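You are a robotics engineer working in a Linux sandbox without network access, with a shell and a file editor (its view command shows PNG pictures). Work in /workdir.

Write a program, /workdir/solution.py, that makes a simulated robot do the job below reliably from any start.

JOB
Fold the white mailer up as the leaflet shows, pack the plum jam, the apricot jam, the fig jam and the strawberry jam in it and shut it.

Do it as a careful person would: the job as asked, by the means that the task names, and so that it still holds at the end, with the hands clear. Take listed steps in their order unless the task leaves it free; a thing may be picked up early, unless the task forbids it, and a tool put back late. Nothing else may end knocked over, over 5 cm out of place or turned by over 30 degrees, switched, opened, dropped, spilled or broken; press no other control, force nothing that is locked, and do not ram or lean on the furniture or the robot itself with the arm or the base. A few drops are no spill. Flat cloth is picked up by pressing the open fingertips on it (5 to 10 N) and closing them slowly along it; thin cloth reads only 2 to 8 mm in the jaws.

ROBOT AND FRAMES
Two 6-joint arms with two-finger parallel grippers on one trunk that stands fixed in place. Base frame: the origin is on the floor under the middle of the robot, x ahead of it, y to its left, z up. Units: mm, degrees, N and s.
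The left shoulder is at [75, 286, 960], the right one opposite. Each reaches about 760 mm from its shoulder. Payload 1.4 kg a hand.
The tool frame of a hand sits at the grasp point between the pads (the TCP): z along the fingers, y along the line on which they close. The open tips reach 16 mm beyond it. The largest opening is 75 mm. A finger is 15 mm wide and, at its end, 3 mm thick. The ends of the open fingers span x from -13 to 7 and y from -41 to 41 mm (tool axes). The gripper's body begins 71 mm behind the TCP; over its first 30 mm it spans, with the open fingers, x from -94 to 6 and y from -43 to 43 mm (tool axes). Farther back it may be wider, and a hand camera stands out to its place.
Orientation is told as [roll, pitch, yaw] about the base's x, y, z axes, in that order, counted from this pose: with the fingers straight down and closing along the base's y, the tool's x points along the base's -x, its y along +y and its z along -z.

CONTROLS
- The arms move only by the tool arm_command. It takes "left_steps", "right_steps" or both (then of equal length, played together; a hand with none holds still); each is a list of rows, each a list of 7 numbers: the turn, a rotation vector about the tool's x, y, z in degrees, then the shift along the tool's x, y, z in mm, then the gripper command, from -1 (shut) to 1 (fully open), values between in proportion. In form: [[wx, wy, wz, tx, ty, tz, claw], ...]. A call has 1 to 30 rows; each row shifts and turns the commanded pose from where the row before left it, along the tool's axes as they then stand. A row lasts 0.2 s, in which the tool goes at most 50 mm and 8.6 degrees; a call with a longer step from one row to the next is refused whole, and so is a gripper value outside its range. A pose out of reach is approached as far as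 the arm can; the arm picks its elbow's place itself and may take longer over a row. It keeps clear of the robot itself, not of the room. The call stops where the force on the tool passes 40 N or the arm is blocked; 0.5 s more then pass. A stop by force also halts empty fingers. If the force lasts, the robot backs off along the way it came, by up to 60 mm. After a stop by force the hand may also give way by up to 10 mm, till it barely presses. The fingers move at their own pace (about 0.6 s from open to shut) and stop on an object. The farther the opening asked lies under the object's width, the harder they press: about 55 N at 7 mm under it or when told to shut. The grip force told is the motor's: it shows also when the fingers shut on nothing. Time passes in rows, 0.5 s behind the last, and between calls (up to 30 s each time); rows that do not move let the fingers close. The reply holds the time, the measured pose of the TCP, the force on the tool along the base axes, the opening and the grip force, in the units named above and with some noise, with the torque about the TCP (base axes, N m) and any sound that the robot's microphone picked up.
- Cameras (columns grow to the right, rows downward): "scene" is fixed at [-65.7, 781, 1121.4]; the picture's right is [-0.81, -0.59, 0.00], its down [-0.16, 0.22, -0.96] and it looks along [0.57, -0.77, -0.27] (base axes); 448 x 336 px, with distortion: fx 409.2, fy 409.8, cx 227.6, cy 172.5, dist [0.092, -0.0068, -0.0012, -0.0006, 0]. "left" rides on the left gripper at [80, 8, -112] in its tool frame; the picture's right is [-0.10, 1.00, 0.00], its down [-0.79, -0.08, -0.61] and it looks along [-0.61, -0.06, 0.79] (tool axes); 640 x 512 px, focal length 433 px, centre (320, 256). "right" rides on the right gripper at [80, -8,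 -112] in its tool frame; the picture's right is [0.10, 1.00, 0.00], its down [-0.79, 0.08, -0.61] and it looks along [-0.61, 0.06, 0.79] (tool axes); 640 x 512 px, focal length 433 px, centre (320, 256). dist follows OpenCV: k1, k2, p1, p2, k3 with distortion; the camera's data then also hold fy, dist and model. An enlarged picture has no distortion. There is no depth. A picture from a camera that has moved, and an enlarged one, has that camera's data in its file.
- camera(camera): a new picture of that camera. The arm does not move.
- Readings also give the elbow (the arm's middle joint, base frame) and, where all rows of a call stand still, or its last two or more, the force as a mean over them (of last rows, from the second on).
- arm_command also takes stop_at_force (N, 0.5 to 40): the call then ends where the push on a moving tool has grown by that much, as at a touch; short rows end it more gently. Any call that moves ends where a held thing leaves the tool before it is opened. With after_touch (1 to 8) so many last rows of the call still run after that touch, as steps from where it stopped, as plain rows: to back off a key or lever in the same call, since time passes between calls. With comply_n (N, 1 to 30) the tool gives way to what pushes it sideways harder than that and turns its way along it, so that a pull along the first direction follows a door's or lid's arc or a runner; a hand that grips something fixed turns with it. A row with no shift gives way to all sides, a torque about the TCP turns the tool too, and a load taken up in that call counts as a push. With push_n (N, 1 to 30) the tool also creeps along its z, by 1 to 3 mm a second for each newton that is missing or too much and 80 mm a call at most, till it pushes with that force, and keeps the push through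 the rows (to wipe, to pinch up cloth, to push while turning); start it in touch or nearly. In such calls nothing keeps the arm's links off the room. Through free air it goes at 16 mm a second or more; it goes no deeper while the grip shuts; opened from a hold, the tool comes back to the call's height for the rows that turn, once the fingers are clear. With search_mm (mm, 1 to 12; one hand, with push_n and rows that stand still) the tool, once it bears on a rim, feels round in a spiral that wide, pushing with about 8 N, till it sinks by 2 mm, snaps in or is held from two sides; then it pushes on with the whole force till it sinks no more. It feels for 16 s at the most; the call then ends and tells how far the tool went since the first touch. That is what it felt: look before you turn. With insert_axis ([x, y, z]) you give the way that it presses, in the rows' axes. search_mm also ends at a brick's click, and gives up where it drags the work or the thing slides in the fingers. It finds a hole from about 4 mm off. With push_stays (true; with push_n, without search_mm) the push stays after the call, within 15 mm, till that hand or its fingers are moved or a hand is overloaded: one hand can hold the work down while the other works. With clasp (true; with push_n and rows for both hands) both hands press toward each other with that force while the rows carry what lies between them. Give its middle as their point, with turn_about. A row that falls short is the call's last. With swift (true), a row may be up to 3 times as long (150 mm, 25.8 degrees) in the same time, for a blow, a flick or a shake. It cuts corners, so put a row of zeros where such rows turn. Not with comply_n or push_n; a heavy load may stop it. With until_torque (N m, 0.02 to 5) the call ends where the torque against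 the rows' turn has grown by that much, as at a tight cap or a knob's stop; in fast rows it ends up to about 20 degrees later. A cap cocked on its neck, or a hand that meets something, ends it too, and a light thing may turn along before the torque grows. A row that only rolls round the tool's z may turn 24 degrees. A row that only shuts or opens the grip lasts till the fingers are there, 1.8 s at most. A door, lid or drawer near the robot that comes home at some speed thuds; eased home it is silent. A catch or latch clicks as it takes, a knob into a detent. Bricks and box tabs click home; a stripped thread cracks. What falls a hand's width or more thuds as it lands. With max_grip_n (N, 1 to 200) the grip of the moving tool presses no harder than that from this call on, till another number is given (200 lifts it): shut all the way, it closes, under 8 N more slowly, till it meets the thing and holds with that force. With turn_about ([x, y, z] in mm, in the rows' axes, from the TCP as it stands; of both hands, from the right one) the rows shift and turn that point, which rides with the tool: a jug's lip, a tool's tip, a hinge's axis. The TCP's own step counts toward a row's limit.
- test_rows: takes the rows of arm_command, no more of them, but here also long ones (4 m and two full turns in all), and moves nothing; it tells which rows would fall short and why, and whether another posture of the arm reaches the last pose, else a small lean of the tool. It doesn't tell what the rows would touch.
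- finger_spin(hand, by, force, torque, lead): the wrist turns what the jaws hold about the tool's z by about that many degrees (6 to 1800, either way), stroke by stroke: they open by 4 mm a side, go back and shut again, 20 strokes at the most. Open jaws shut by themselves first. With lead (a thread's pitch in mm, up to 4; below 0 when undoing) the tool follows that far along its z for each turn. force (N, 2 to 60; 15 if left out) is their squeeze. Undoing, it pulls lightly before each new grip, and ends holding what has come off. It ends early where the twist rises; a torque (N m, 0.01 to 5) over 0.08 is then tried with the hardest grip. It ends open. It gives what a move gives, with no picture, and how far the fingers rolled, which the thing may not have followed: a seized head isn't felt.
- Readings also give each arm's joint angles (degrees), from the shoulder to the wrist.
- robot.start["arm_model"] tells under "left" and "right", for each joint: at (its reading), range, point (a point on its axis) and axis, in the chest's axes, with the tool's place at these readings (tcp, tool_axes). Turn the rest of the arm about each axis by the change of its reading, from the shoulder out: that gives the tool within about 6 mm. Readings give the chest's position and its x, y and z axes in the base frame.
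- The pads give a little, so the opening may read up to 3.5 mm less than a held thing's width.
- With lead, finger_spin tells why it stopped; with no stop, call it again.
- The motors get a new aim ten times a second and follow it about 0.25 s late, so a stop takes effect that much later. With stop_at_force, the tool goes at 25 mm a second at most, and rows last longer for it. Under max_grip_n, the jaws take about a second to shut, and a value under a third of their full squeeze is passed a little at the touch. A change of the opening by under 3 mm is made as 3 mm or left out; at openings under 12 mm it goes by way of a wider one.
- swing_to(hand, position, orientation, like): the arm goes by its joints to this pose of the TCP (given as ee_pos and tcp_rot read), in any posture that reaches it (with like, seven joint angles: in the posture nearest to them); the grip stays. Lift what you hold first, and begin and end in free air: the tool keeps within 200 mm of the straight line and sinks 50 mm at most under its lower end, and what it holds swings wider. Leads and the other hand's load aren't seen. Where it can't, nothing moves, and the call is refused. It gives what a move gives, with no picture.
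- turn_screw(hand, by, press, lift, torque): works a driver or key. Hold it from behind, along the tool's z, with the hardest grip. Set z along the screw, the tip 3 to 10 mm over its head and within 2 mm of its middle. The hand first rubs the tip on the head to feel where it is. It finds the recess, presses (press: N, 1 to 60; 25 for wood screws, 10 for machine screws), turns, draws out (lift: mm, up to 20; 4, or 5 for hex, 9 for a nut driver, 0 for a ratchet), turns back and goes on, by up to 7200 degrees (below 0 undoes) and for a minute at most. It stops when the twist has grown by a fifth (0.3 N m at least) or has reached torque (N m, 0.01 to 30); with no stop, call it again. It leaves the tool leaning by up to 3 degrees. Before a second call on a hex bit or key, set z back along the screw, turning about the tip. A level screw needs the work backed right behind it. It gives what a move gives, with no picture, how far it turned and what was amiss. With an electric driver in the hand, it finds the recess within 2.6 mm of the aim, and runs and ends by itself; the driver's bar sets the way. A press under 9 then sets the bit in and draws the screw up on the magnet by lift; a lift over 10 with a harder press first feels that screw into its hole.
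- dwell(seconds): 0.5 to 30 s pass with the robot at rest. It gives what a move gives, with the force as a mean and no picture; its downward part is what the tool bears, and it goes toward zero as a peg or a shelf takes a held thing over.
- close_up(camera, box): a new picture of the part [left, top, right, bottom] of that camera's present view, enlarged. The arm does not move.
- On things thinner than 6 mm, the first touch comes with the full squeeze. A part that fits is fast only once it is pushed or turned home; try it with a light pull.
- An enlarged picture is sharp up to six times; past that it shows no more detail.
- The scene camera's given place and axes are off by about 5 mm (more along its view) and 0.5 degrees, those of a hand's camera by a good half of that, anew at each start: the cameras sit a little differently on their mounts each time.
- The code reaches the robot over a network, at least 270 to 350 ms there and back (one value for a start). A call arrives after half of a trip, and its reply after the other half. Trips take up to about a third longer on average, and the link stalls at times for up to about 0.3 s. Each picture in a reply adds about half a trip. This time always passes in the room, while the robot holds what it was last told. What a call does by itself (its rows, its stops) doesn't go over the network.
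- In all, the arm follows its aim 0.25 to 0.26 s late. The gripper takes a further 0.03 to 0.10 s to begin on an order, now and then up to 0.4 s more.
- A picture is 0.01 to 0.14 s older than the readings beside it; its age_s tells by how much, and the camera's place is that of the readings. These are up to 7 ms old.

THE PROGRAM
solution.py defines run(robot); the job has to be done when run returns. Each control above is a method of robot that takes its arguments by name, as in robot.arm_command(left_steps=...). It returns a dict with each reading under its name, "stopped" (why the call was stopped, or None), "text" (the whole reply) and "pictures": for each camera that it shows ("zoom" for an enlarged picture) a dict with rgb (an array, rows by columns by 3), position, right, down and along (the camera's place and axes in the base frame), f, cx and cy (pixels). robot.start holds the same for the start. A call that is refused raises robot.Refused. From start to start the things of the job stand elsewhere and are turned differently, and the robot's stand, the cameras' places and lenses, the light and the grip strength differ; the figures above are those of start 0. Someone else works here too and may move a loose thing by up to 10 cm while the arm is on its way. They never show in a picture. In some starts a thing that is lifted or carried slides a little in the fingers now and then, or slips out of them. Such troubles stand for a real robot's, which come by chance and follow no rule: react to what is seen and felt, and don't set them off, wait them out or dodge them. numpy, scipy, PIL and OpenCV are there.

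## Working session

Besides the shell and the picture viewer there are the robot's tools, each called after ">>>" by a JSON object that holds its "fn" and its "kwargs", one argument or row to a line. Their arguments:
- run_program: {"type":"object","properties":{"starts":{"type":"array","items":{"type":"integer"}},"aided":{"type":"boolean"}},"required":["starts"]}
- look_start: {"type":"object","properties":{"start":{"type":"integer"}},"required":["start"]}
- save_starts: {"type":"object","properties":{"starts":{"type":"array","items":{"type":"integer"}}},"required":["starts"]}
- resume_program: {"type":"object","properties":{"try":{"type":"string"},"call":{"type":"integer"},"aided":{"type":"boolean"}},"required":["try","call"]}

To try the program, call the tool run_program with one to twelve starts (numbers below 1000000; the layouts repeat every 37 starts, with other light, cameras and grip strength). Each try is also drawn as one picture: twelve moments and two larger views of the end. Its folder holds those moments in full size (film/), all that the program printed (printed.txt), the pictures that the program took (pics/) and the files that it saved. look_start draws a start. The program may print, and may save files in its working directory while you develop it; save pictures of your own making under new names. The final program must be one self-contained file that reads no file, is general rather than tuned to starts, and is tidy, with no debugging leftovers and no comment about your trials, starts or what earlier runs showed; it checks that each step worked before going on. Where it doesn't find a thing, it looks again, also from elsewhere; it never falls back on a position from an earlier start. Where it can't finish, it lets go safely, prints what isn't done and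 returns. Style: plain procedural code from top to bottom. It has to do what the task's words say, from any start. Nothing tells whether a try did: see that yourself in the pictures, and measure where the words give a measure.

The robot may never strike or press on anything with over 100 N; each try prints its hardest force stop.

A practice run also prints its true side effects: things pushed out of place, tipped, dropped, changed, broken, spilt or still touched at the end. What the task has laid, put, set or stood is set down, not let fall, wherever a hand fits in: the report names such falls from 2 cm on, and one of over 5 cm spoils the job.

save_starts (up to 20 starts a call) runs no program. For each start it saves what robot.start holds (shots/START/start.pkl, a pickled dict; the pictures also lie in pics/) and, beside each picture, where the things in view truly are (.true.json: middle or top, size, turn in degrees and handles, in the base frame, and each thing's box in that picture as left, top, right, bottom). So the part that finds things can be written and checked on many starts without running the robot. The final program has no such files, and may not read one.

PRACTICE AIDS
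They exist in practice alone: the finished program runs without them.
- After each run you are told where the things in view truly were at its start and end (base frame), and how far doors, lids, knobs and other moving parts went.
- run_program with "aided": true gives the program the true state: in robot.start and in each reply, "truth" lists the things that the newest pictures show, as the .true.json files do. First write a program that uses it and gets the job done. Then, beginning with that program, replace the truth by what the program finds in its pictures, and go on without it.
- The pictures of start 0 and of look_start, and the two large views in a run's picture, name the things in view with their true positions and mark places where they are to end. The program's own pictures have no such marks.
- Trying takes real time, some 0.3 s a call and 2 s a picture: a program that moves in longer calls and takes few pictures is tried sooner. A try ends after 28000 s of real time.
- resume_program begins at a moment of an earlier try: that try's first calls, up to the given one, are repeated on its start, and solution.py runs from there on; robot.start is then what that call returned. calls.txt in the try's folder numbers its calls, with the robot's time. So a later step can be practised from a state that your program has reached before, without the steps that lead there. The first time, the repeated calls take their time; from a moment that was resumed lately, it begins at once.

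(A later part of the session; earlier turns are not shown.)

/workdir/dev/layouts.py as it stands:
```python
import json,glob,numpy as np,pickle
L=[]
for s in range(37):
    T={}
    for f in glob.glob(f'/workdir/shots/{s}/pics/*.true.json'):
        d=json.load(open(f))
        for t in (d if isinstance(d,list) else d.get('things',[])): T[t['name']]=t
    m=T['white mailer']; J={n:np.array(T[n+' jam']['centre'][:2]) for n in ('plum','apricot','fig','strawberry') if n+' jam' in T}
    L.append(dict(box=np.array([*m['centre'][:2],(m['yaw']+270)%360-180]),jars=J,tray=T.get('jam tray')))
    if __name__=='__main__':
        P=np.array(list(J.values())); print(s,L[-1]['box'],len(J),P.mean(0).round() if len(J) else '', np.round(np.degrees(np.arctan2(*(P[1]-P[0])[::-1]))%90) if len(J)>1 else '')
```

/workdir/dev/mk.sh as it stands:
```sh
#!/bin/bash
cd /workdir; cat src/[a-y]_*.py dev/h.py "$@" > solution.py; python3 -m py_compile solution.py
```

```bash
cd /workdir && cat src/g_fold.py
```

```text
# ---------------------------------------------------------------- creasing flaps that lie flat
# A crease keeps about 0.6 of what it is bent beyond 14 degrees, so a flap has to go far past upright to stay upright.

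def plan_jaws(hand, name, keys):
    """Plans a stroke in which one fingertip pins the card inside a crease while the jaws tilt about it."""
    crease, out, _ = FLAPS[name]
    way = heading(out)

    def point(option, inside, tilt, grip, z=0, press=0, shut=False, share=1):
        flip, slant = option
        aside = {'tuck': -30 * flip, 'front': -30}.get(name, 0)
        pivot = np.array([crease[0], crease[1] + aside, CARD + z + 4 * abs(sin(slant))]) - inside * way
        axes = rot(tilt * heading(out - 90)) @ rot(slant * way) @ tool_axes(out + 90 * flip)
        result = at(pivot, axes, grip, flip, [0, 0, -press], shut)
        result.off[1] *= share
        return result

    options = [(abs(slant) / 6, (flip, slant)) for flip in (1, -1) for slant in range(-35, 36, 5)]
    return easiest(hand, point, options, lambda P: [P(*key) for key in keys])


def plan_lift(hand, name):
    depth, tilt = FLAPS[name][2], 46 if name[0] == 'inner' else 54
    plan = plan_jaws(hand, name, [(65 - depth, -6, 75, 0, 16), (7, -6, 75, 70), (7, tilt, depth), (7, tilt, 75, 8)])
    plan.tilt = tilt
    return plan


def lift_flap(plan, name, attempt):
    """Hooks the free edge of a flat flap with one fingertip and swings it up, so that it keeps standing off the table."""
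    hand, J, (crease, out, depth) = plan.hand, plan.point, FLAPS[name]
    bias, press = ((-2.6, 16), (-4, 16), (-3.2, 20), (-5, 18), (-1.5, 16))[attempt % 5]
    wide, near = 65 - depth, depth + 5

    def hooked(angle, force):
        return J(inside, bias + angle, np.hypot(span - (depth - 1) * (1 - cos(angle)), (depth - 1) * sin(angle)), 0, force, True)

    approach(hand, lambda: J(wide, -6, 75, 70))
    doubt(FOLD[name], 25)
    move(hand, [J(wide, -6, 75, 20), J(wide, -6, 75, 5), J(wide, -6, 75, 3.5, 4, share=-1)], 12, 0, 9)
    for sweep in (15, 22):
        move(hand, [J(sweep, -6, near, 3, 4, share=-1)] * 2, 12, 1)
        inside = near / 2 - (fingertips(hand) - world([*crease, 0])) @ heading(S.x[BOX[2]] + out)
        if inside > 6:
            break
    move(hand, [J(inside, bias, near, -1, press, share=0.4)] * 2, 12, 0)
    span, tilt = gap(hand), bias + 14
    move(hand, [hooked(angle, press) for angle in (0, 0, 0.7, 1.5, 2.2, 3, 4, 6, 9, 14)], 10)
    if gap(hand) > depth - 8 and squeeze(hand) > 3:
        inside, span, tilt = inside + gap(hand) - span, gap(hand), plan.tilt
        move(hand, [hooked(angle, 20) for angle in np.linspace(16, tilt - bias, 8)], 10, 2, 12)
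    span = gap(hand)
    move(hand, [J(inside, tilt, span, 3), J(inside, tilt, min(span + 14, 75), 4), J(inside, tilt, 75, 8), J(inside - 4, tilt / 2, 75, 30),
                J(inside - 4, 0, 75, 70)], 10, 2, 200)
    check(hand, {name: 0.45 * tilt * (span > depth - 12)})


def plan_fold(hand, name, angle):
    depth = FLAPS[name][2]
    inside = 69 - depth * cos(angle)
    return plan_jaws(hand, name, [(inside, -1, 75, 0, 18), (inside, -1, 75, depth * sin(angle) + 45), (inside, 54, 50), (inside, 54, 8)])


def fold_flap(plan, name):
    """Gets a fingertip behind a flap that stands off the table and shuts the jaws over it.

    The tuck flap is folded less than the others: its spring against the front wall is what keeps the lid shut.
    """
    hand, J, depth, start = plan.hand, plan.point, FLAPS[name][2], fold(name)
    inside, height = 69 - depth * cos(start), depth * sin(start)
    most = 54 if name != 'tuck' else 47 if start < 50 else 49
    last_grip = 7 if name != 'tuck' else inside * cos(most) + 4.5
    approach(hand, lambda: J(inside, -1, 75, height + 45))
    doubt(FOLD[name], 35)
    arc = []
    for angle in np.arange(start + 2, 170, 4):
        edge = np.array([inside + depth * cos(angle), depth * sin(angle)])
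        reach = np.sqrt(max(edge @ edge - height ** 2, 100))
        tilt = np.degrees(np.arctan2(edge[1], edge[0]) - np.arctan2(height, reach))
        if tilt > most:
            break
        arc.append(J(inside, tilt, min(reach - 4, 75), 0, 20))
    move(hand, [J(inside, -1, 75, 15), J(inside, -1, 75, -2), J(inside, 1, 75, 0, 18)] + [J(inside, 1, 66, 0, 18)] * 2 + arc, 12, 0, 10)
    move(hand, [J(inside, most, grip, 0, 17) for grip in np.linspace(max(reach - 6, last_grip), last_grip, 12)], 10, 3, 200)
    move(hand, [J(inside, most, last_grip + 23, 0, 10), J(inside, most - 15, 60, 0, 4), J(inside, 20, 75, 4), J(inside, 0, 75, 85)], 10, 2)
    check(hand, {name: 23 + most})


def plan_press(hand, name):
    depth = FLAPS[name][2]
    inside = min(depth + 6, 68 - depth * cos(fold(name)))
    plan = plan_jaws(hand, name, [(inside, 0, 75, 0, 16), (inside, 0, 75, depth + 30), (inside, 25, inside), (inside, 34, 36)])
    plan.inside = inside
    return plan


def press_flap(plan, name):
    """Presses a standing flap down nearly flat on its panel, after which it stays upright."""
    hand, J, depth, inside = plan.hand, plan.point, FLAPS[name][2], plan.inside
    approach(hand, lambda: J(inside, 0, 75, depth + 30))
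    doubt(FOLD[name], 25)
    move(hand, [J(inside, 0, 75, 15), J(inside, 0, 75, -2), J(inside, 3, 75, 0, 16)], 12)
    arc = [J(inside, 12, inside + 8, 0, 18), J(inside, 25, inside + 2, 0, 20)]
    for angle in np.linspace(125, 168, 9):
        radius = np.interp(angle, [125, 170], [0.6 * inside, depth - 11])
        du, dz = inside + radius * cos(angle) + 2 * sin(angle), radius * sin(angle) - 2 * cos(angle) - 1.4
        arc.append(J(inside, np.degrees(np.arctan2(dz, du)), np.hypot(du, dz) - 1, 0, 24, share=angle <= 140))
    move(hand, arc, 10, 4)
    move(hand, [J(inside, 30, 35, 0, 14), J(inside, 25, inside, 0, 6), J(inside, 8, 75, 2), J(inside - 5, 0, 75, depth + 35)], 14, 2)
    S.pressed.add(name)
    check(hand, {name: 92})


def next_stroke(hand, name, attempt):
    """The planner and the stroke that take a flap one step further."""
    if fold(name) < 13:
        return lambda: plan_lift(hand, name), partial(lift_flap, name=name, attempt=attempt)
    if fold(name) < 60 or name not in WINGS:
        return lambda: plan_fold(hand, name, fold(name)), partial(fold_flap, name=name)
    return lambda: plan_press(hand, name), partial(press_flap, name=name)


def raise_handle(attempt):
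    """Works on the flap that is best within reach, to drag the blank by. If none is, slides the blank nearer."""
    def merit(choice):
        score = min(next_stroke(*choice, attempt)[0]().score, plan_fold(*choice, 25).score, 9)
        return score + 6 * (fold(choice[1]) >= 13) + 2 * (choice[0] == 'left') + 2 * (choice[1] in WINGS)

    choice = max(product(SIDE, [*WINGS, 'front', 'tuck']), key=merit)
    if merit(choice) < 4:
        return slide(np.array([max(365, S.edge + 45), 195]))
    planner, stroke = next_stroke(*choice, attempt)
    stroke(planner())


def raise_flap(name, least, usual):
    """Works on a flap till it stays at this angle or more; a wing also till it has been pressed."""
    def stroke(attempt):
        planner, work = next_stroke('left', name, attempt)
        work(placed_for(usual, planner))

    until(lambda: fold(name) >= least and (name in S.pressed or name not in WINGS), stroke, 'a flap could not be raised', 10)


def crease_flaps():
    """Creases what cannot be backed up later: the lid's wings and tuck, and the inner walls."""
    until(handles, raise_handle, 'no flap could be raised', 12)
    for name in sorted(WINGS, key=fold, reverse=True):
        raise_flap(name, 84, (365, 195, 12))
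    for name in (('inner', 1), ('inner', -1)):
        raise_flap(name, 13, (385, 200, 8))
    raise_flap('tuck', 60, (360, 185, 62))


# ---------------------------------------------------------------- the front and the back wall

def plan_hold(hand, options, grip, press, worker):
    """Plans how a hand presses the floor down with its fingertips, clear of the working hand."""
    def point(option, z=0, force=0):
        return at([*option[0], CARD + z], tool_axes(*option[1:]), grip, 0, [0, 0, -force])

    plan = easiest(hand, point, options, lambda P: [P(0, press), P(100)], worker)
    plan.press = press
    return plan


def hold_down(plan):
    hand, P = plan.hand, plan.point
    approach(hand, lambda: P(100))
    move(hand, [P(12), P(-2), P(0, plan.press)], 15)
    S.holding[hand] = S.aim[hand]


def with_holder(plan, holder):
    plan.holder, plan.score = holder, min(plan.score, holder.score + 3)
    return plan


def let_go(hand):
    """Lifts the holding hand straight up."""
    point = S.holding.pop(hand)
    move(hand, [shifted(point, 4 * UP), shifted(point, 100 * UP)], 15)


def plan_front_wall():
    def point(option, angle, force=0, up=0):
        place = [-57.5 - 48 * cos(angle) - 2 * sin(angle), -25, 1.4 + 48 * sin(angle) - 1.4 * cos(angle) + up]
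        return at(place, tool_axes(*option), 0, 0, [force * sin(angle), 0, force * cos(angle)])

    options = [(abs(lean - 25) / 4 + toward / 10, (yaw, toward, lean)) for yaw in (90, 0, -90) for toward in (0, 15, 30, 45) for lean in (15, 25, 35)]
    plan = easiest('right', point, options, lambda P: [P(50, up=60), P(50), P(110), P(165)])
    azimuth = outward('left', world([60, 50, 0])) - S.x[BOX[2]]
    options = [(lean / 8 + abs(yaw) / 30 + abs(toward) / 30 + cost, (spot, azimuth + yaw, azimuth + toward, lean))
               for cost, spot in ((0, (42, 55)), (1, (85, 50))) for yaw in range(-90, 91, 30) for toward in range(-60, 61, 30) for lean in (10, 20, 30, 40)]
    return with_holder(plan, plan_hold('left', options, 0, 20, plan.bulk))


def raise_front_wall(_):
    """Presses the front wall far inward, so that it stays upright; that bends its ears back."""
    plan = placed_for((390, 160, 22), plan_front_wall)
    P = plan.point
    hold_down(plan.holder)
    approach('right', lambda: P(50, up=60))
    doubt(FOLD['front'], 25)
    for s in (1, -1):
        expect(FOLD['front ear', s], -40, 15)
    move('right', [P(50), P(75, 1), P(100, 3), P(120, 4), P(135, 5)], 12)
    for angle, force in ((145, 6), (153, 8), (160, 10), (163, 13), (163, 16)):
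        move('right', [P(angle, force)], 6, 4)
    move('right', [P(163, 16)] * 6 + [P(150, 3), P(120), P(90), P(60), P(60, up=60)], 12, 2)
    let_go('left')
    check('right', {'front': 95})


# How the back wall is swung over by the left wing: its angle, the lid's slope, how far the wrist leads that slope,
# and the push along u and z. The lead bends the lid's crease early, or wall and lid would jam in a straight line.
BACK_SWING = [(0, 0, 0, 0, 0), (10, 10, 0, 0, 1), (20, 20, 0, 0, 1), (30, 26, 0, -1, 1), (45, 33, 2, -3, 1), (60, 30, 6, -6, 1),
              (75, 22, 11, -9, 1), (90, 15, 14, -11, 0), (105, 14, 10, -9, -2), (120, 19, 3, -7, -5), (135, 26, 0, -6, -9),
              (148, 32, 0, -4, -12), (160, 36, 0, -2, -15), (166, 38, 0, -1, -18)]


def wing_point(option, s, angles, out=28, grip=2, shut=False, force=(0, 0, 0)):
    """A way point with the jaws astride a wing, the fingertips so far out from its crease."""
    flip, slant = option
    return on(('wing', s), angles, [182, s * (76.7 + out), 0], rot(slant * UP) @ tool_axes(flip, -90 * s, 90), grip, force, shut)


def plan_back_wall():
    def point(option, back, slope, wing=45, lead=0, **more):
        result = wing_point(option, 1, {'back': back, 'lid': slope - back, ('wing', 1): wing}, **more)
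        result.R = rot(lead * heading(S.x[BOX[2]] + 90)) @ result.R
        return result

    start = (fold('back'), fold('back') + fold('lid'), fold(('wing', 1)))
    plan = easiest('left', point, [(abs(slant - 10) / 2, (0, slant)) for slant in (10, 5, 15, 20)], lambda P: [P(*start, out=100, grip=40), P(*start)],
                   further=lambda P: [P(*stage[:2], lead=stage[2]) for stage in BACK_SWING[1::3]] + [P(86, 11, 72, out=95, grip=44)])
    options = [((lean - 30) / 4, ((-23, -5), 0, 0, lean)) for lean in (30, 34, 38, 42)]
    return with_holder(plan, plan_hold('right', options, 70, 22, plan.bulk))


def raise_back_wall(_):
    """Holds the lid by its left wing and drives the back wall far inward with it, so that the wall stays upright."""
    plan = placed_for((390, 160, 22), plan_back_wall)
    G, wing = plan.point, ('wing', 1)
    hold_down(plan.holder)
    holder = S.holding['right']
    start = (fold('back'), fold('back') + fold('lid'), fold(wing))
    approach('left', lambda: G(*start, out=100, grip=40))
    move('left', [G(*start, grip=40)], 15)
    move('left', [G(*start, shut=True)], 10, 3, 200)
    if gap('left') < 1.2:
        raise Upset('the jaws missed the wing')
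    doubt([FOLD['back'], FOLD['lid'], FOLD[wing]], 35)
    for s in (1, -1):
        expect(FOLD['back ear', s], -38, 15)
    stages = [stage for stage in BACK_SWING if stage[0] >= start[0]]
    for part in (stages[:-8], stages[-8:-4], stages[-4:-1], stages[-1:] * 8):
        if part:
            braced = aim((holder.p, holder.R), holder.grip, holder.force - part[-1][3] * heading(S.x[BOX[2]]))
            way = [G(back, slope, lead=lead, shut=True, force=(du, 0, dz)) for back, slope, lead, du, dz in part]
            drive({'left': way, 'right': [braced]}, 12)
            if np.linalg.norm(true_pose('left')[0] - S.aim['left'].p) > 34:
                raise Upset('the back wall has jammed')
    back_up = [G(back, slope, shut=True) for back, slope in ((150, 36), (135, 36), (120, 32), (100, 22))] + [G(86, 11, 68, shut=True)]
    drive({'left': back_up, 'right': [holder]}, 12)
    move('left', [G(86, 11, 72, grip=44)] * 2 + [G(86, 11, 76, out=95, grip=44)], 12, 2)
    let_go('right')
    for name, angle in (('back', 84), ('lid', -74), (wing, 69), ('front', 81)):
        expect(FOLD[name], angle, 8)
    survey('left', ['back', 'lid'])


# ---------------------------------------------------------------- the sides

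PACKING_PLACE = (400, 100, 52)


def plan_ear(hand, wall):
    """Plans how one fingertip sweeps an ear in round the wall's end and the jaws pinch it to the wall."""
    s, k, name = SIDE[hand], 1 if wall == 'back' else -1, (wall + ' ear', SIDE[hand])

    def point(option, du, dv, grip, low=0, force=(0, 0), up=0):
        flip, yaw, roll, lean = option
        z = 33 - 21 * low
        axes = rot([0, 12 * k * low, 0]) @ tool_axes(90 * s * flip + yaw, -90 * s + yaw, lean - (16 if flip > 0 else 2) * low) @ rot(roll * UP)
        place = [k * (57.5 + z * cos(fold(wall)) / sin(fold(wall)) + du), s * (84.8 + dv), z + up]
        return at(place, axes, grip, k * s * flip, [k * force[0], s * force[1], 0])

    behind = max(52 * sin(-fold(name)), 0) + 14
    options = [(abs(yaw) / 4 + abs(roll) / 4 + abs(lean - 44) / 3, (flip, yaw, roll, lean))
               for flip in (1, -1) for yaw in range(-15, 16, 5) for roll in (-10, -5, 0, 5, 10) for lean in (36, 40, 44, 48)]
    plan = easiest(hand, point, options, lambda P: [P(behind, 55, 15, 1, up=20), P(behind, 26, 15, 1), P(-20, 28, 40, 1), P(-33, 2, 54),
                                                    P(-26, -22, 44), P(-9, -22, 10), P(-30, 60, 54, up=60)])
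    plan.name = name
    return plan


def fold_ear(plan):
    hand, P = plan.hand, plan.point

    def swept(angle, grip, force=0.0, low=0.0, radius=33):
        return P(3 * cos(angle) - radius * sin(angle), radius * cos(angle) + 2 * sin(angle), grip, low, (-force * cos(angle), -force * sin(angle)))

    approach(hand, lambda: P(-30, 60, 54, up=70))
    behind = max(52 * sin(-fold(plan.name)), 0) + 14
    doubt(FOLD[plan.name], 40)
    move(hand, [P(behind, 60, 15, 1, up=70), P(behind, 55, 15, 1, up=20), P(behind, 26, 15, 1)], 15)
    move(hand, [P(8, 32, 20, 1, (-3, 0))] + [swept(angle, grip, 3, 1, 35) for angle, grip in ((15, 28), (30, 36), (45, 44))], 10)
    move(hand, [swept(angle, grip, 3 + angle / 40, low) for angle, grip, low in ((60, 50, 0.6), (75, 54, 0.25), (90, 54, 0))], 10)
    move(hand, [swept(angle, grip, 3 + angle / 30) for angle, grip in ((105, 51), (120, 45), (133, 38))], 8)
    move(hand, [P(-20, -22, 25, 0, (0, -5)), P(-14, -22, 17, 0, (0, -3)), P(-9, -22, 11, 0, (0, -2))], 6, 3)
    move(hand, [P(-22, -22, 36), swept(120, 50), swept(90, 54), swept(65, 54, radius=36), P(-30, 60, 54, up=20), P(-30, 60, 54, up=70)], 10, 2)
    check(hand, {plan.name: 92})


def wall_point(s, slant, v, z, grip, lean=0, force=(0, 0), u=36, finger=-1):
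    """A way point at a side wall with the jaws across it, told for the fingertip nearer the middle; the hand comes from the front."""
    return at([u, s * v, z], rot([-s * lean, 0, 0]) @ tool_axes(0, 0, slant), grip, finger * s, [0, s * force[0], force[1]])


def palm_point(s, z, grip, u=36, press=0):
    """The jaws astride the rolled side wall, so slanted that the palm between them bears on its top."""
    point = wall_point(s, 50, 89 - grip, z, grip, 0, (0, -press), u)
    point.off = np.array([6, 0, -66.0])
    return point


def plan_roll(hand):
    s = SIDE[hand]
    keys = [(230, 5, 0, 15), (195, 25, 0, 30), (150, 80, 0, 45), (92, 100, 0, 45), (56, 80, 50, 40), (52, 52, 42, 18), (77, 24, 14),
            (170, 110, 60, 30)]
    return easiest(hand, partial(wall_point, s), [(abs(slant - 25) / 5, slant) for slant in range(10, 41, 5)],
                   lambda P: [P(*key) for key in keys], further=lambda P: [palm_point(s, 18, 10, press=25), palm_point(s, 90, 36, 0)])


def roll_over(plan):
    """Swings the outer wall up and rolls the inner wall over the ears, till the jaws are astride both."""
    hand, P, outer = plan.hand, plan.point, ('outer', SIDE[plan.hand])
    approach(hand, lambda: P(170, 110, 60, 30))
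    start = fold(outer)
    doubt([FOLD[name, SIDE[hand]] for name in ('outer', 'top', 'inner')], 35)
    if start < 20:
        move(hand, [P(230, 50, 0, 15), P(230, 12, 0, 15), P(230, 5, 0, 15)], 15, 2)
        move(hand, [P(212, 5, 0, 20), P(206, 6, 0, 22)], 8)
        arc = [P(88.2 + radius * cos(angle), radius * sin(angle), 0, lean, (-sin(angle), cos(angle))) for angle, radius, lean in (
            (8, 114, 26), (14, 110, 32), (22, 104, 38), (30, 100, 45), (45, 100, 45), (60, 100, 45), (75, 100, 45), (88, 100, 45))]
        move(hand, arc[:3], 8)
        move(hand, arc[3:] + [P(70, 90, 40, 45, (-2, -1))], 10, 0)
    else:
        move(hand, [P(175, 60, 75, 48, finger=1), P(160, 30, 75, 48, finger=1)], 15)
        move(hand, [P(90.2 + 45 * cos(angle), 45 * sin(angle) - 2, 75, 48, finger=1) for angle in np.linspace(max(start - 12, 25), 88, 6)], 10)
    move(hand, [P(*key) for key in ((56, 80, 50, 40, (-2, -2)), (50, 68, 48, 30, (-2, -3)), (52, 52, 42, 18, (-2, -3)),
                                    (58, 36, 36, 10, (-2, -2)), (64, 26, 29, 5, (-2, -1)))], 8)
    move(hand, [P(71, 28, 20), P(76, 33, 13), P(77, 36, 11)], 4, 2)


def press_wall(hand, u, grip, presses):
    """Bears on the rolled wall harder and harder, rocking a little, till a click is heard that was not heard before."""
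    clicked = S.clicked
    try:
        for k, press in enumerate(presses):
            move(hand, [palm_point(SIDE[hand], 19, grip, u + 3 * (-1) ** k * (press > 12), press)], 5, 2)
            if S.clicked != clicked or felt(hand) > 32:
                break
    except Upset:
        pass


def latch(hand):
    """Pinches the rolled wall just so far that its tabs are over their slots, and presses it home.

    Where the tabs have caught on the floor short of the slots, the jaws comb the inner wall up to free them.
    """
    W, pinch = partial(palm_point, SIDE[hand]), 8.6
    for u in (30, 26, 34, 30, 24, 36, 30):
        move(hand, [W(30, 14, u)], 6, 2, 200)
        if not S.clicked:
            set_jaws(hand, pinch)
            if gap(hand) > 10.6:
                move(hand, [W(30, 22, u), W(24, 22, u), W(30, 15, u), W(40, pinch, u)], 4, 5)
            miss = gap(hand) - 9.5
            if -0.5 < miss < 0.7:
                press_wall(hand, u, pinch, (4, 10, 16, 21, 25, 28, 30, 30, 32))
            pinch -= np.clip(miss, -0.7, 0.7)
            set_jaws(hand, 14)
        if S.clicked:
            press_wall(hand, u, 14, (12, 22, 28, 28))
            break
    move(hand, [W(22, 14, 30), W(24, 20, 30), W(26, 30, 30), W(45, 36, 20), W(90, 36, 0)], 10)


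def plan_wall_grip(hand, worker):
    """Plans how a hand holds the mailer by the finished side wall, tilted a little to keep the other side down."""
    def point(slant, back, grip, shut=False):
        result = wall_point(SIDE[hand], slant, 85, 26 + back * cos(slant), grip, -1.5, (0, -4 * shut), 25 - back * sin(slant), 0)
        result.shut = shut
        return result

    return easiest(hand, point, [(abs(slant - 42) / 5, slant) for slant in range(22, 51, 4)], lambda P: [P(90, 36)], worker, lambda P: [P(0, 10)])


def grip_wall(plan):
    hand, P = plan.hand, plan.point
    approach(hand, lambda: P(90, 36))
    move(hand, [P(0, 36)], 12)
    move(hand, [P(0, 9, True)], 12, 5, 25)
    if not 5 < gap(hand) < 14:
        raise Upset('the jaws missed the side wall')
    S.holding[hand] = S.aim[hand]


def plan_side(hand):
    plans = [plan_roll(hand)]
    for wall in ('back', 'front'):
        if plans[-1].score <= -15:
            return plans[-1]
        plans.append(plan_ear(hand, wall))
    plan = SimpleNamespace(score=min(plan.score for plan in plans), bulk=np.vstack([plan.bulk for plan in plans]))
    if hand == 'left':
        return with_holder(plan, plan_wall_grip('right', plan.bulk))
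    options = [(abs(lean - 25) / 8 + abs(yaw) / 10, ((0, v), flip + yaw, yaw - 90, lean))
               for v in (62, 50) for flip in (90, -90) for yaw in (0, -15, 15, -30, 30) for lean in (5, 15, 25, 35, 42)]
    return with_holder(plan, plan_hold('left', options, 50, 22, plan.bulk))


def close_side(hand, _):
    """Folds the two ears of the hand's own side in and locks the side wall over them, while the other hand holds the mailer."""
    s, other = SIDE[hand], OTHER[hand]
    holder = placed_for((390, 150, 10) if s > 0 else (390, 195, 0), lambda: plan_side(hand), 30).holder
    (grip_wall if s > 0 else hold_down)(holder)
    for _ in range(5):
        walls = [wall for wall in ('front', 'back') if fold((wall + ' ear', s)) < 84]
        if not walls or fold(('outer', s)) > 20:
            break
        fold_ear(plan_ear(hand, walls[0]))
    else:
        raise Upset('an ear does not stay in')
    S.clicked = False
    roll_over(plan_roll(hand))
    latch(hand)
    clicked, parts = S.clicked, ['front', 'back', *((part, s) for part in ('front ear', 'back ear', 'outer', 'top', 'inner'))]
    for name in parts if clicked else ():
        expect(FOLD[name], 90, 1)
    for name, sprung in (('outer', 45), ('top', 37), ('inner', 75)) if not clicked else ():
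        expect(FOLD[name, s], sprung, 20)
    park(hand)
    if s > 0:
        S.holding.pop(other)
        move(other, [holder.point(0, 36)] * 3 + [holder.point(90, 36)], 12, 1, 200)
    else:
        let_go(other)
    check(other, {('outer', s): fold(('outer', s))})
    if clicked and fold(('outer', s)) > 82:
        for name in parts:
            expect(FOLD[name], 90, 0)
            S.locked.add(name)


def plan_square(s):
    """Plans how a wing that has come to lean outward is bent so far inward that it springs back to upright."""
    start = fold(('wing', s))
    peak = start + 16 + (94 - start) / 0.6

    def point(option, angle, **more):
        return wing_point(option, s, {('wing', s): angle}, **more)

    options = [(abs(slant) / 6, (flip, slant)) for flip in (0, 180) for slant in range(-36, 37, 6)]
    plan = max((easiest(hand, point, options, lambda P: [P(start, out=90, grip=40), P(start), P(peak), P(90, out=90, grip=40)])
                for hand in SIDE), key=lambda plan: plan.score)
    plan.start, plan.peak = start, peak
    return plan


def square_wing(s, _):
    plan = placed_for(PACKING_PLACE, lambda: plan_square(s), 105)
    hand, P, start, peak = plan.hand, plan.point, plan.start, plan.peak
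    approach(hand, lambda: P(start, out=90, grip=40))
    move(hand, [P(start, grip=40)], 15)
    move(hand, [P(start, shut=True)], 10, 3, 200)
    doubt(FOLD['wing', s], 25)
    move(hand, [P(angle, shut=True) for angle in [*np.linspace(start, peak, 6), peak, peak, (peak + 90) / 2, 90]], 10)
    move(hand, [P(90, grip=40)] * 2 + [P(90, out=90, grip=40)], 12, 2)
    check(hand, {('wing', s): 90})


def square_wings():
    """Sees to it that the lid's wings will go inside the side walls."""
    for name in [*WINGS, 'tuck']:
        doubt(FOLD[name], 8)
    until(lambda: max(map(spread, WINGS)) < 5, lambda _: survey('left', WINGS), 'the lid cannot be made out')
    for s in (1, -1):
        until(lambda: fold(('wing', s)) > 84, partial(square_wing, s), 'a wing of the lid leans outward')


def fold_up():
    crease_flaps()
    raise_flap('front', 64, (360, 185, 62))
    until(lambda: fold('front') > 81, raise_front_wall, 'the front wall does not stay up')
    until(lambda: fold('back') > 74, raise_back_wall, 'the back wall does not stay up')
    for hand in ('right', 'left'):
        until(lambda: ('outer', SIDE[hand]) in S.locked, partial(close_side, hand), f'the {hand} side wall is not locked')
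    square_wings()
```

```bash
cd /workdir && dev/mk.sh && cat dev/ov.py && cat dev/dry.py && nproc && free -g && df -h /workdir | tail -1
```

```text
"""overview of the runs of one batch: strokes in short, with what went wrong"""
import sys,re,glob
AB=dict(lift_flap='L',fold_flap='F',press_flap='P',drag='>',slide='s>',hold_down='h',grip_wall='g',raise_front_wall='FW',raise_back_wall='BW',fold_ear='e',roll_over='R',latch='T',close_side='|S',pack_jar='J',square_wing='Q',shut_lid='LID',recover='REC',find_jars='fj')
for d in sorted(glob.glob(f'/workdir/runs/{sys.argv[1]}_start*'),key=lambda d:int(d.split('start')[1])):
    if len(sys.argv)>2 and d.split('start')[1] not in sys.argv[2:]: continue
    o=[]; last=0
    for l in open(d+'/log.txt'):
        w=l.split()
        if l.startswith('== end'): o.append('END '+' '.join(x for x in w[4:] if x.startswith(('lid','tuck'))))
        elif l.startswith('=='):
            n=w[3]; last=int(w[1])
            if n in AB and n not in('hold_down','grip_wall'): o.append(AB[n]+(re.search(r'\] (\w+)',l)[1][:2] if n.endswith('flap') else ''))
        elif 'click' in l: o[-1]+=f'{int(w[1])-last}'
        elif 'UPSET' in l or 'UNFIN' in l: o.append('['+w[2]+' '+' '.join(w[3:]).split(' in [')[0][4:30]+']')
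        elif '!!' in l: o.append('{'+' '.join(w[1:])[:110].replace('stopped in ','').replace('the commanded pose is now the measured one','').replace('the readings are from after the stop','')+'}')
    print(d.split('start')[1]+':',' '.join(o)[:900])
"""dry run on the layouts against a fake robot that goes where it is told"""
import sys,os,time,numpy as np
sys.path.insert(0,'/workdir/dev')
from layouts import L
from scipy.spatial.transform import Rotation as Ro
src=open('/workdir/solution.py').read(); os.chdir('/tmp'); exec(src)
LOG=open('/dev/null','w') if not os.environ.get('V') else sys.stdout
st=checkpoint=lambda *a,**k: None
class Fake:
    Refused=KeyError
    def __init__(s):
        s.start=dict(text='',pictures=dict(scene={}),left_ee_pos=[266,68,984],right_ee_pos=[238,-486,983])
        for h in SIDE: s.start.update({h+'_tcp_rot':[0,0,0],h+'_finger_gap':75,h+'_contact_force':[0,0,0],h+'_ft_torque':[0,0,0],h+'_finger_force':8})
        s.t=0
    def arm_command(s,**k):
        s.t+=1.1+.2*max([len(v) for v in k.values() if isinstance(v,list)]+[0])
        r=dict(s.start,stopped=None,text='click',clock=s.t)
        for h in SIDE:
            a=S.aim[h]; r[h+'_ee_pos']=a.p; r[h+'_tcp_rot']=Ro.from_matrix(a.R@tool_axes(0)).as_euler('xyz',degrees=True); r[h+'_finger_gap']=a.grip
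        return r
    swing_to=arm_command
look=lambda h: None
def see(v):
    for n,k in FOLD.items(): expect(k,fold(n),0)
    return True
lids_in=lambda v,m,*a,**k: [np.array(m[:2],float)]
def look_round():
    l=L[K]; S.x[BOX]=l['box']; c=card_points(S.x)[:,0]; S.edge=EDGE.get(K,c.min()+float(os.environ.get('E',30))); S.far=max(c.max()+25,S.edge+445); S.jars=list(l['jars'].values()); S.tray=tray_under(S.jars)
EDGE={0: 236, 1: 186, 2: 286, 3: 286, 4: 336, 5: 286, 6: 286, 7: 236, 8: 336, 9: 286, 10: 236, 11: 286, 12: 186, 13: 336, 14: 186, 15: 236, 16: 336, 17: 336, 18: 186, 19: 236, 20: 336, 21: 336, 22: 336, 23: 286, 24: 236, 25: 236, 26: 236, 27: 336, 28: 336, 29: 286, 30: 336, 31: 336, 32: 336, 33: 286, 34: 286, 35: 286, 36: 286}
OUT=[]
def note(n):
    def f(*a,**k):
        p=[x for x in a if isinstance(x,SimpleNamespace)]
        if n in('drag','slide'): OUT.append('>'+'s'*(n=='slide')+','.join(f'{v:.0f}' for v in a[0]))
        elif n=='recover': OUT.append('RECOVER')
        elif p and p[0].score<5: OUT.append(f"{n[:6]}{p[0].hand[0]}{nm(a[1]) if len(a)>1 else ''}:{p[0].score:.0f}")
    return f
check_lid=lambda: None
for n in 'slide drag lift_flap fold_flap press_flap hold_down grip_wall fold_ear roll_over recover'.split(): _wrap(n,note(n))
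_wrap('plan_jar',None,lambda r,*a: r.score<5 and OUT.append(f'jar:{r.score:.0f}'))
_wrap('shut_lid',lambda *a: OUT.append(f'lid:{plan_lid().score:.0f}'),lambda *a: expect(FOLD['lid'],90,0))
def _dr(ways,step=30,*a,**k):
    W={h:between(S.aim[h],p,step) for h,p in ways.items()}
    for h,P in W.items():
        o=OTHER[h]
        for i,p in enumerate(P[::2]):
            b=bulks(h,[p]); ob=bulks(o,[W[o][min(2*i,len(W[o])-1)] if o in W else S.aim[o]])
            d=(cdist(b[:,:3],ob[:,:3])-b[:,3:]-ob[:,3]).min(); t=(to_things(b[:,:3])-b[:,3]).min()
            if d<34 or t<-3:
                OUT.append(f"[{[f.name for f in traceback.extract_stack() if f.name not in('g','<lambda>','_dr','move','stroke')][-1]} {h[0]} {'hands' if d<34 else 'thing'}]") if True else 0; break
_wrap('drive',_dr)
for K in map(int,sys.argv[1:] if __name__=='__main__' else []):
    OUT.clear(); t=time.time(); f=Fake(); run(f)
    print(K,f'e{S.edge:.0f} f{S.far:.0f} t{f.t:.0f} cpu{time.time()-t:.0f}',*[o for i,o in enumerate(OUT) if i==0 or o!=OUT[i-1] or o[0]=='>'],flush=True)
2
               total        used        free      shared  buff/cache   available
Mem:               3           0           3           0           0           3
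Swap:              0           0           0
/dev/vda        252G  8.5G   73G  11% /
```

>>> {"fn": "run_program", "kwargs": {
  "starts": [148,149,151,153,155,156,157,159,167,168,169,174],
  "aided": true
}}

```text
start 148: the program ran to its end; ended at 1279 s after 486 calls; force stops 1, the hardest at 40 N; side effects: none; picture: runs/093_start148/film.png
truly, at the start (base frame, mm): white mailer middle [382.0, 237.0, 771.0], turned -131.0 degrees; plum jam middle [530.0, -301.0, 799.0], turned 123.0 degrees; white mailer inside top [386.0, 234.0, 773.0], turned -131.0 degrees; apricot jam middle [502.0, -226.0, 799.0], turned 99.0 degrees; fig jam middle [427.0, -255.0, 799.0], turned 123.0 degrees; strawberry jam middle [456.0, -330.0, 799.0], turned 99.0 degrees; white mailer right inner wall middle [259.0, 93.0, 771.0], turned to 0.0 degrees (shut 90.0, open 0.0); white mailer right wall top middle [282.0, 119.0, 771.0], turned to -0.0 degrees (shut 90.0, open 0.0); white mailer right outer wall middle [304.0, 146.0, 771.0], turned to -0.0 degrees (shut 90.0, open 0.0); white mailer right back ear middle [377.0, 96.0, 771.0], turned to -0.0 degrees (shut 90.0, open 0.0); white mailer right front ear middle [244.0, 210.0, 771.0], turned to -0.0 degrees (shut 90.0, open 0.0); white mailer right lid wing middle [451.0, 46.0, 771.0], turned to 0.0 degrees (shut 90.0, open 0.0); white mailer back wall middle [450.0, 179.0, 771.0], turned to -0.0 degrees (shut 90.0, open 0.0); white mailer front wall middle [315.0, 295.0, 771.0], turned to 0.0 degrees (shut 90.0, open 0.0); white mailer lid middle [516.0, 122.0, 771.0], turned to 0.0 degrees (shut 90.0, open 0.0); white mailer left outer wall middle [461.0, 328.0, 771.0], turned to -0.0 degrees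 (shut 90.0, open 0.0)
truly, at the end (base frame, mm): white mailer middle [419.0, 100.0, 771.0], turned -41.0 degrees; white mailer left wall top middle [355.0, 156.0, 835.0], turned to 90.0 degrees (shut 90.0, open 0.0); white mailer left lid wing middle [361.0, 151.0, 809.0], turned to 89.6 degrees (shut 90.0, open 0.0); white mailer lid middle [419.0, 101.0, 832.0], turned to 91.5 degrees (shut 90.0, open 0.0); white mailer left outer wall middle [352.0, 158.0, 803.0], turned to 89.6 degrees (shut 90.0, open 0.0); white mailer back wall middle [456.0, 143.0, 803.0], turned to 90.9 degrees (shut 90.0, open 0.0); white mailer tuck flap middle [383.0, 59.0, 802.0], turned to 88.1 degrees (shut 90.0, open 0.0); white mailer front wall middle [381.0, 56.0, 803.0], turned to 89.3 degrees (shut 90.0, open 0.0); white mailer right wall top middle [484.0, 44.0, 835.0], turned to 85.7 degrees (shut 90.0, open 0.0); white mailer right inner wall middle [481.0, 47.0, 804.0], turned to 93.6 degrees (shut 90.0, open 0.0); white mailer right outer wall middle [486.0, 42.0, 803.0], turned to 89.6 degrees (shut 90.0, open 0.0); jam tray middle [479.0, -278.0, 776.0], turned 111.0 degrees
truly, parts that move: white mailer right inner wall turns from 90 (shut) to 0 (open) degrees: 0 at the start, 0 to 131.5 on the way, 93.6 at the end; white mailer right wall top turns from 90 (shut) to 0 (open) degrees: -0 at the start, -0.2 to 90 on the way, 85.7 at the end; white mailer right outer wall turns from 90 (shut) to 0 (open) degrees: -0 at the start, -0.1 to 90.5 on the way, 89.6 at the end; white mailer right back ear turns from 90 (shut) to 0 (open) degrees: -0 at the start, -76.3 to 172 on the way, 89.5 at the end; white mailer right front ear turns from 90 (shut) to 0 (open) degrees: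 -0 at the start, -55 to 166.6 on the way, 89.5 at the end; white mailer right lid wing turns from 90 (shut) to 0 (open) degrees: 0 at the start, 0 to 163.8 on the way, 90.7 at the end; white mailer back wall turns from 90 (shut) to 0 (open) degrees: -0 at the start, -0.1 to 160.7 on the way, 90.9 at the end; white mailer front wall turns from 90 (shut) to 0 (open) degrees: 0 at the start, 0 to 156.7 on the way, 89.3 at the end

start 149: the program ran to its end; ended at 1239 s after 479 calls; force stops 0; side effects: none; picture: runs/093_start149/film.png
truly, at the start (base frame, mm): white mailer middle [315.0, 119.0, 771.0], turned -90.0 degrees; plum jam middle [465.0, -314.0, 799.0], turned -174.0 degrees; white mailer inside top [319.0, 119.0, 773.0], turned -90.0 degrees; apricot jam middle [386.0, -305.0, 799.0], turned 162.0 degrees; fig jam middle [377.0, -385.0, 799.0], turned -174.0 degrees; strawberry jam middle [457.0, -393.0, 799.0], turned 162.0 degrees; white mailer right outer wall middle [315.0, -1.0, 771.0], turned to -0.0 degrees (shut 90.0, open 0.0); white mailer right front ear middle [227.0, 9.0, 771.0], turned to -0.0 degrees (shut 90.0, open 0.0); white mailer right wall top middle [315.0, -36.0, 771.0], turned to -0.0 degrees (shut 90.0, open 0.0); white mailer right inner wall middle [315.0, -70.0, 771.0], turned to 0.0 degrees (shut 90.0, open 0.0); white mailer right back ear middle [402.0, 9.0, 771.0], turned to -0.0 degrees (shut 90.0, open 0.0); white mailer front wall middle [226.0, 119.0, 771.0], turned to 0.0 degrees (shut 90.0, open 0.0); white mailer back wall middle [404.0, 119.0, 771.0], turned to -0.0 degrees (shut 90.0, open 0.0); white mailer right lid wing middle [492.0, 19.0, 771.0], turned to 0.0 degrees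 (shut 90.0, open 0.0); white mailer left front ear middle [227.0, 230.0, 771.0], turned to -0.0 degrees (shut 90.0, open 0.0); white mailer left outer wall middle [315.0, 239.0, 771.0], turned to -0.0 degrees (shut 90.0, open 0.0)
truly, at the end (base frame, mm): white mailer middle [396.0, 99.0, 771.0], turned -39.0 degrees; plum jam middle [442.0, 105.0, 796.0], turned -122.0 degrees; white mailer inside top [398.0, 102.0, 773.0], turned -39.0 degrees; apricot jam middle [384.0, -305.0, 799.0], turned 161.0 degrees; strawberry jam middle [389.0, 145.0, 796.0], turned -93.0 degrees; white mailer front wall middle [359.0, 54.0, 803.0], turned to 89.7 degrees (shut 90.0, open 0.0); white mailer right wall top middle [462.0, 45.0, 835.0], turned to 85.7 degrees (shut 90.0, open 0.0); white mailer right front ear middle [441.0, 20.0, 802.0], turned to 89.5 degrees (shut 90.0, open 0.0); white mailer left wall top middle [330.0, 153.0, 835.0], turned to 89.4 degrees (shut 90.0, open 0.0); white mailer right inner wall middle [459.0, 47.0, 804.0], turned to 93.6 degrees (shut 90.0, open 0.0); white mailer right outer wall middle [464.0, 43.0, 803.0], turned to 89.6 degrees (shut 90.0, open 0.0); white mailer left inner wall middle [333.0, 150.0, 804.0], turned to 90.0 degrees (shut 90.0, open 0.0); white mailer left outer wall middle [327.0, 155.0, 803.0], turned to 89.6 degrees (shut 90.0, open 0.0); white mailer right back ear middle [482.0, 70.0, 802.0], turned to 89.5 degrees (shut 90.0, open 0.0); white mailer back wall middle [432.0, 144.0, 803.0], turned to 89.2 degrees (shut 90.0, open 0.0); white mailer right lid wing middle [523.0, 133.0, 871.0], turned to 90.4 degrees (shut 90.0, open 0.0)
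truly, parts that move: white mailer right outer wall turns from 90 (shut) to 0 (open) degrees: -0 at the start, -0.1 to 90.4 on the way, 89.6 at the end; white mailer right front ear turns from 90 (shut) to 0 (open) degrees: -0 at the start, -61.3 to 167.8 on the way, 89.5 at the end; white mailer right wall top turns from 90 (shut) to 0 (open) degrees: -0 at the start, -0 to 90.4 on the way, 85.7 at the end; white mailer right inner wall turns from 90 (shut) to 0 (open) degrees: 0 at the start, 0 to 130.8 on the way, 93.6 at the end; white mailer right back ear turns from 90 (shut) to 0 (open) degrees: -0 at the start, -40.3 to 172 on the way, 89.5 at the end; white mailer front wall turns from 90 (shut) to 0 (open) degrees: 0 at the start, 0 to 158.2 on the way, 89.7 at the end; white mailer back wall turns from 90 (shut) to 0 (open) degrees: -0 at the start, -0.1 to 160.8 on the way, 89.2 at the end; white mailer right lid wing turns from 90 (shut) to 0 (open) degrees: 0 at the start, 0 to 165.8 on the way, 90.4 at the end
Stopped because only 1 of 2 jars were found. Not done: packing the jars, shutting the lid.

start 151: the program ran to its end; ended at 1323 s after 505 calls; force stops 0; side effects: none; picture: runs/093_start151/film.png
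truly, at the start (base frame, mm): white mailer middle [463.0, 234.0, 771.0], turned -116.0 degrees; plum jam middle [458.0, -146.0, 799.0], turned -77.0 degrees; white mailer inside top [466.0, 232.0, 773.0], turned -116.0 degrees; apricot jam middle [459.0, -226.0, 799.0], turned -101.0 degrees; fig jam middle [539.0, -225.0, 799.0], turned -77.0 degrees; strawberry jam middle [538.0, -145.0, 799.0], turned -101.0 degrees; white mailer right front ear middle [335.0, 173.0, 771.0], turned to -0.0 degrees (shut 90.0, open 0.0); white mailer right wall top middle [394.0, 95.0, 771.0], turned to 0.0 degrees (shut 90.0, open 0.0); white mailer right outer wall middle [410.0, 126.0, 771.0], turned to -0.0 degrees (shut 90.0, open 0.0); white mailer right inner wall middle [379.0, 64.0, 771.0], turned to 0.0 degrees (shut 90.0, open 0.0); white mailer front wall middle [383.0, 273.0, 771.0], turned to 0.0 degrees (shut 90.0, open 0.0); white mailer right back ear middle [493.0, 96.0, 771.0], turned to 0.0 degrees (shut 90.0, open 0.0); white mailer back wall middle [543.0, 194.0, 771.0], turned to -0.0 degrees (shut 90.0, open 0.0); white mailer left front ear middle [433.0, 371.0, 771.0], turned to -0.0 degrees (shut 90.0, open 0.0); white mailer left outer wall middle [516.0, 341.0, 771.0], turned to -0.0 degrees (shut 90.0, open 0.0); white mailer right lid wing middle [577.0, 65.0, 771.0], turned to 0.0 degrees (shut 90.0, open 0.0)
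truly, at the end (base frame, mm): white mailer middle [413.0, 94.0, 771.0], turned -40.0 degrees; white mailer left wall top middle [348.0, 149.0, 835.0], turned to 89.5 degrees (shut 90.0, open 0.0); white mailer left lid wing middle [354.0, 145.0, 809.0], turned to 89.1 degrees (shut 90.0, open 0.0); white mailer lid middle [414.0, 95.0, 832.0], turned to 91.3 degrees (shut 90.0, open 0.0); white mailer left outer wall middle [345.0, 151.0, 803.0], turned to 89.6 degrees (shut 90.0, open 0.0); white mailer back wall middle [450.0, 138.0, 803.0], turned to 91.1 degrees (shut 90.0, open 0.0); white mailer tuck flap middle [378.0, 52.0, 802.0], turned to 88.3 degrees (shut 90.0, open 0.0); white mailer front wall middle [376.0, 50.0, 803.0], turned to 89.3 degrees (shut 90.0, open 0.0); white mailer right wall top middle [479.0, 40.0, 835.0], turned to 85.8 degrees (shut 90.0, open 0.0); white mailer right lid wing middle [473.0, 46.0, 809.0], turned to 89.7 degrees (shut 90.0, open 0.0); white mailer right inner wall middle [476.0, 43.0, 804.0], turned to 93.5 degrees (shut 90.0, open 0.0); white mailer right outer wall middle [481.0, 38.0, 803.0], turned to 89.6 degrees (shut 90.0, open 0.0); jam tray middle [498.0, -185.0, 776.0], turned -89.0 degrees
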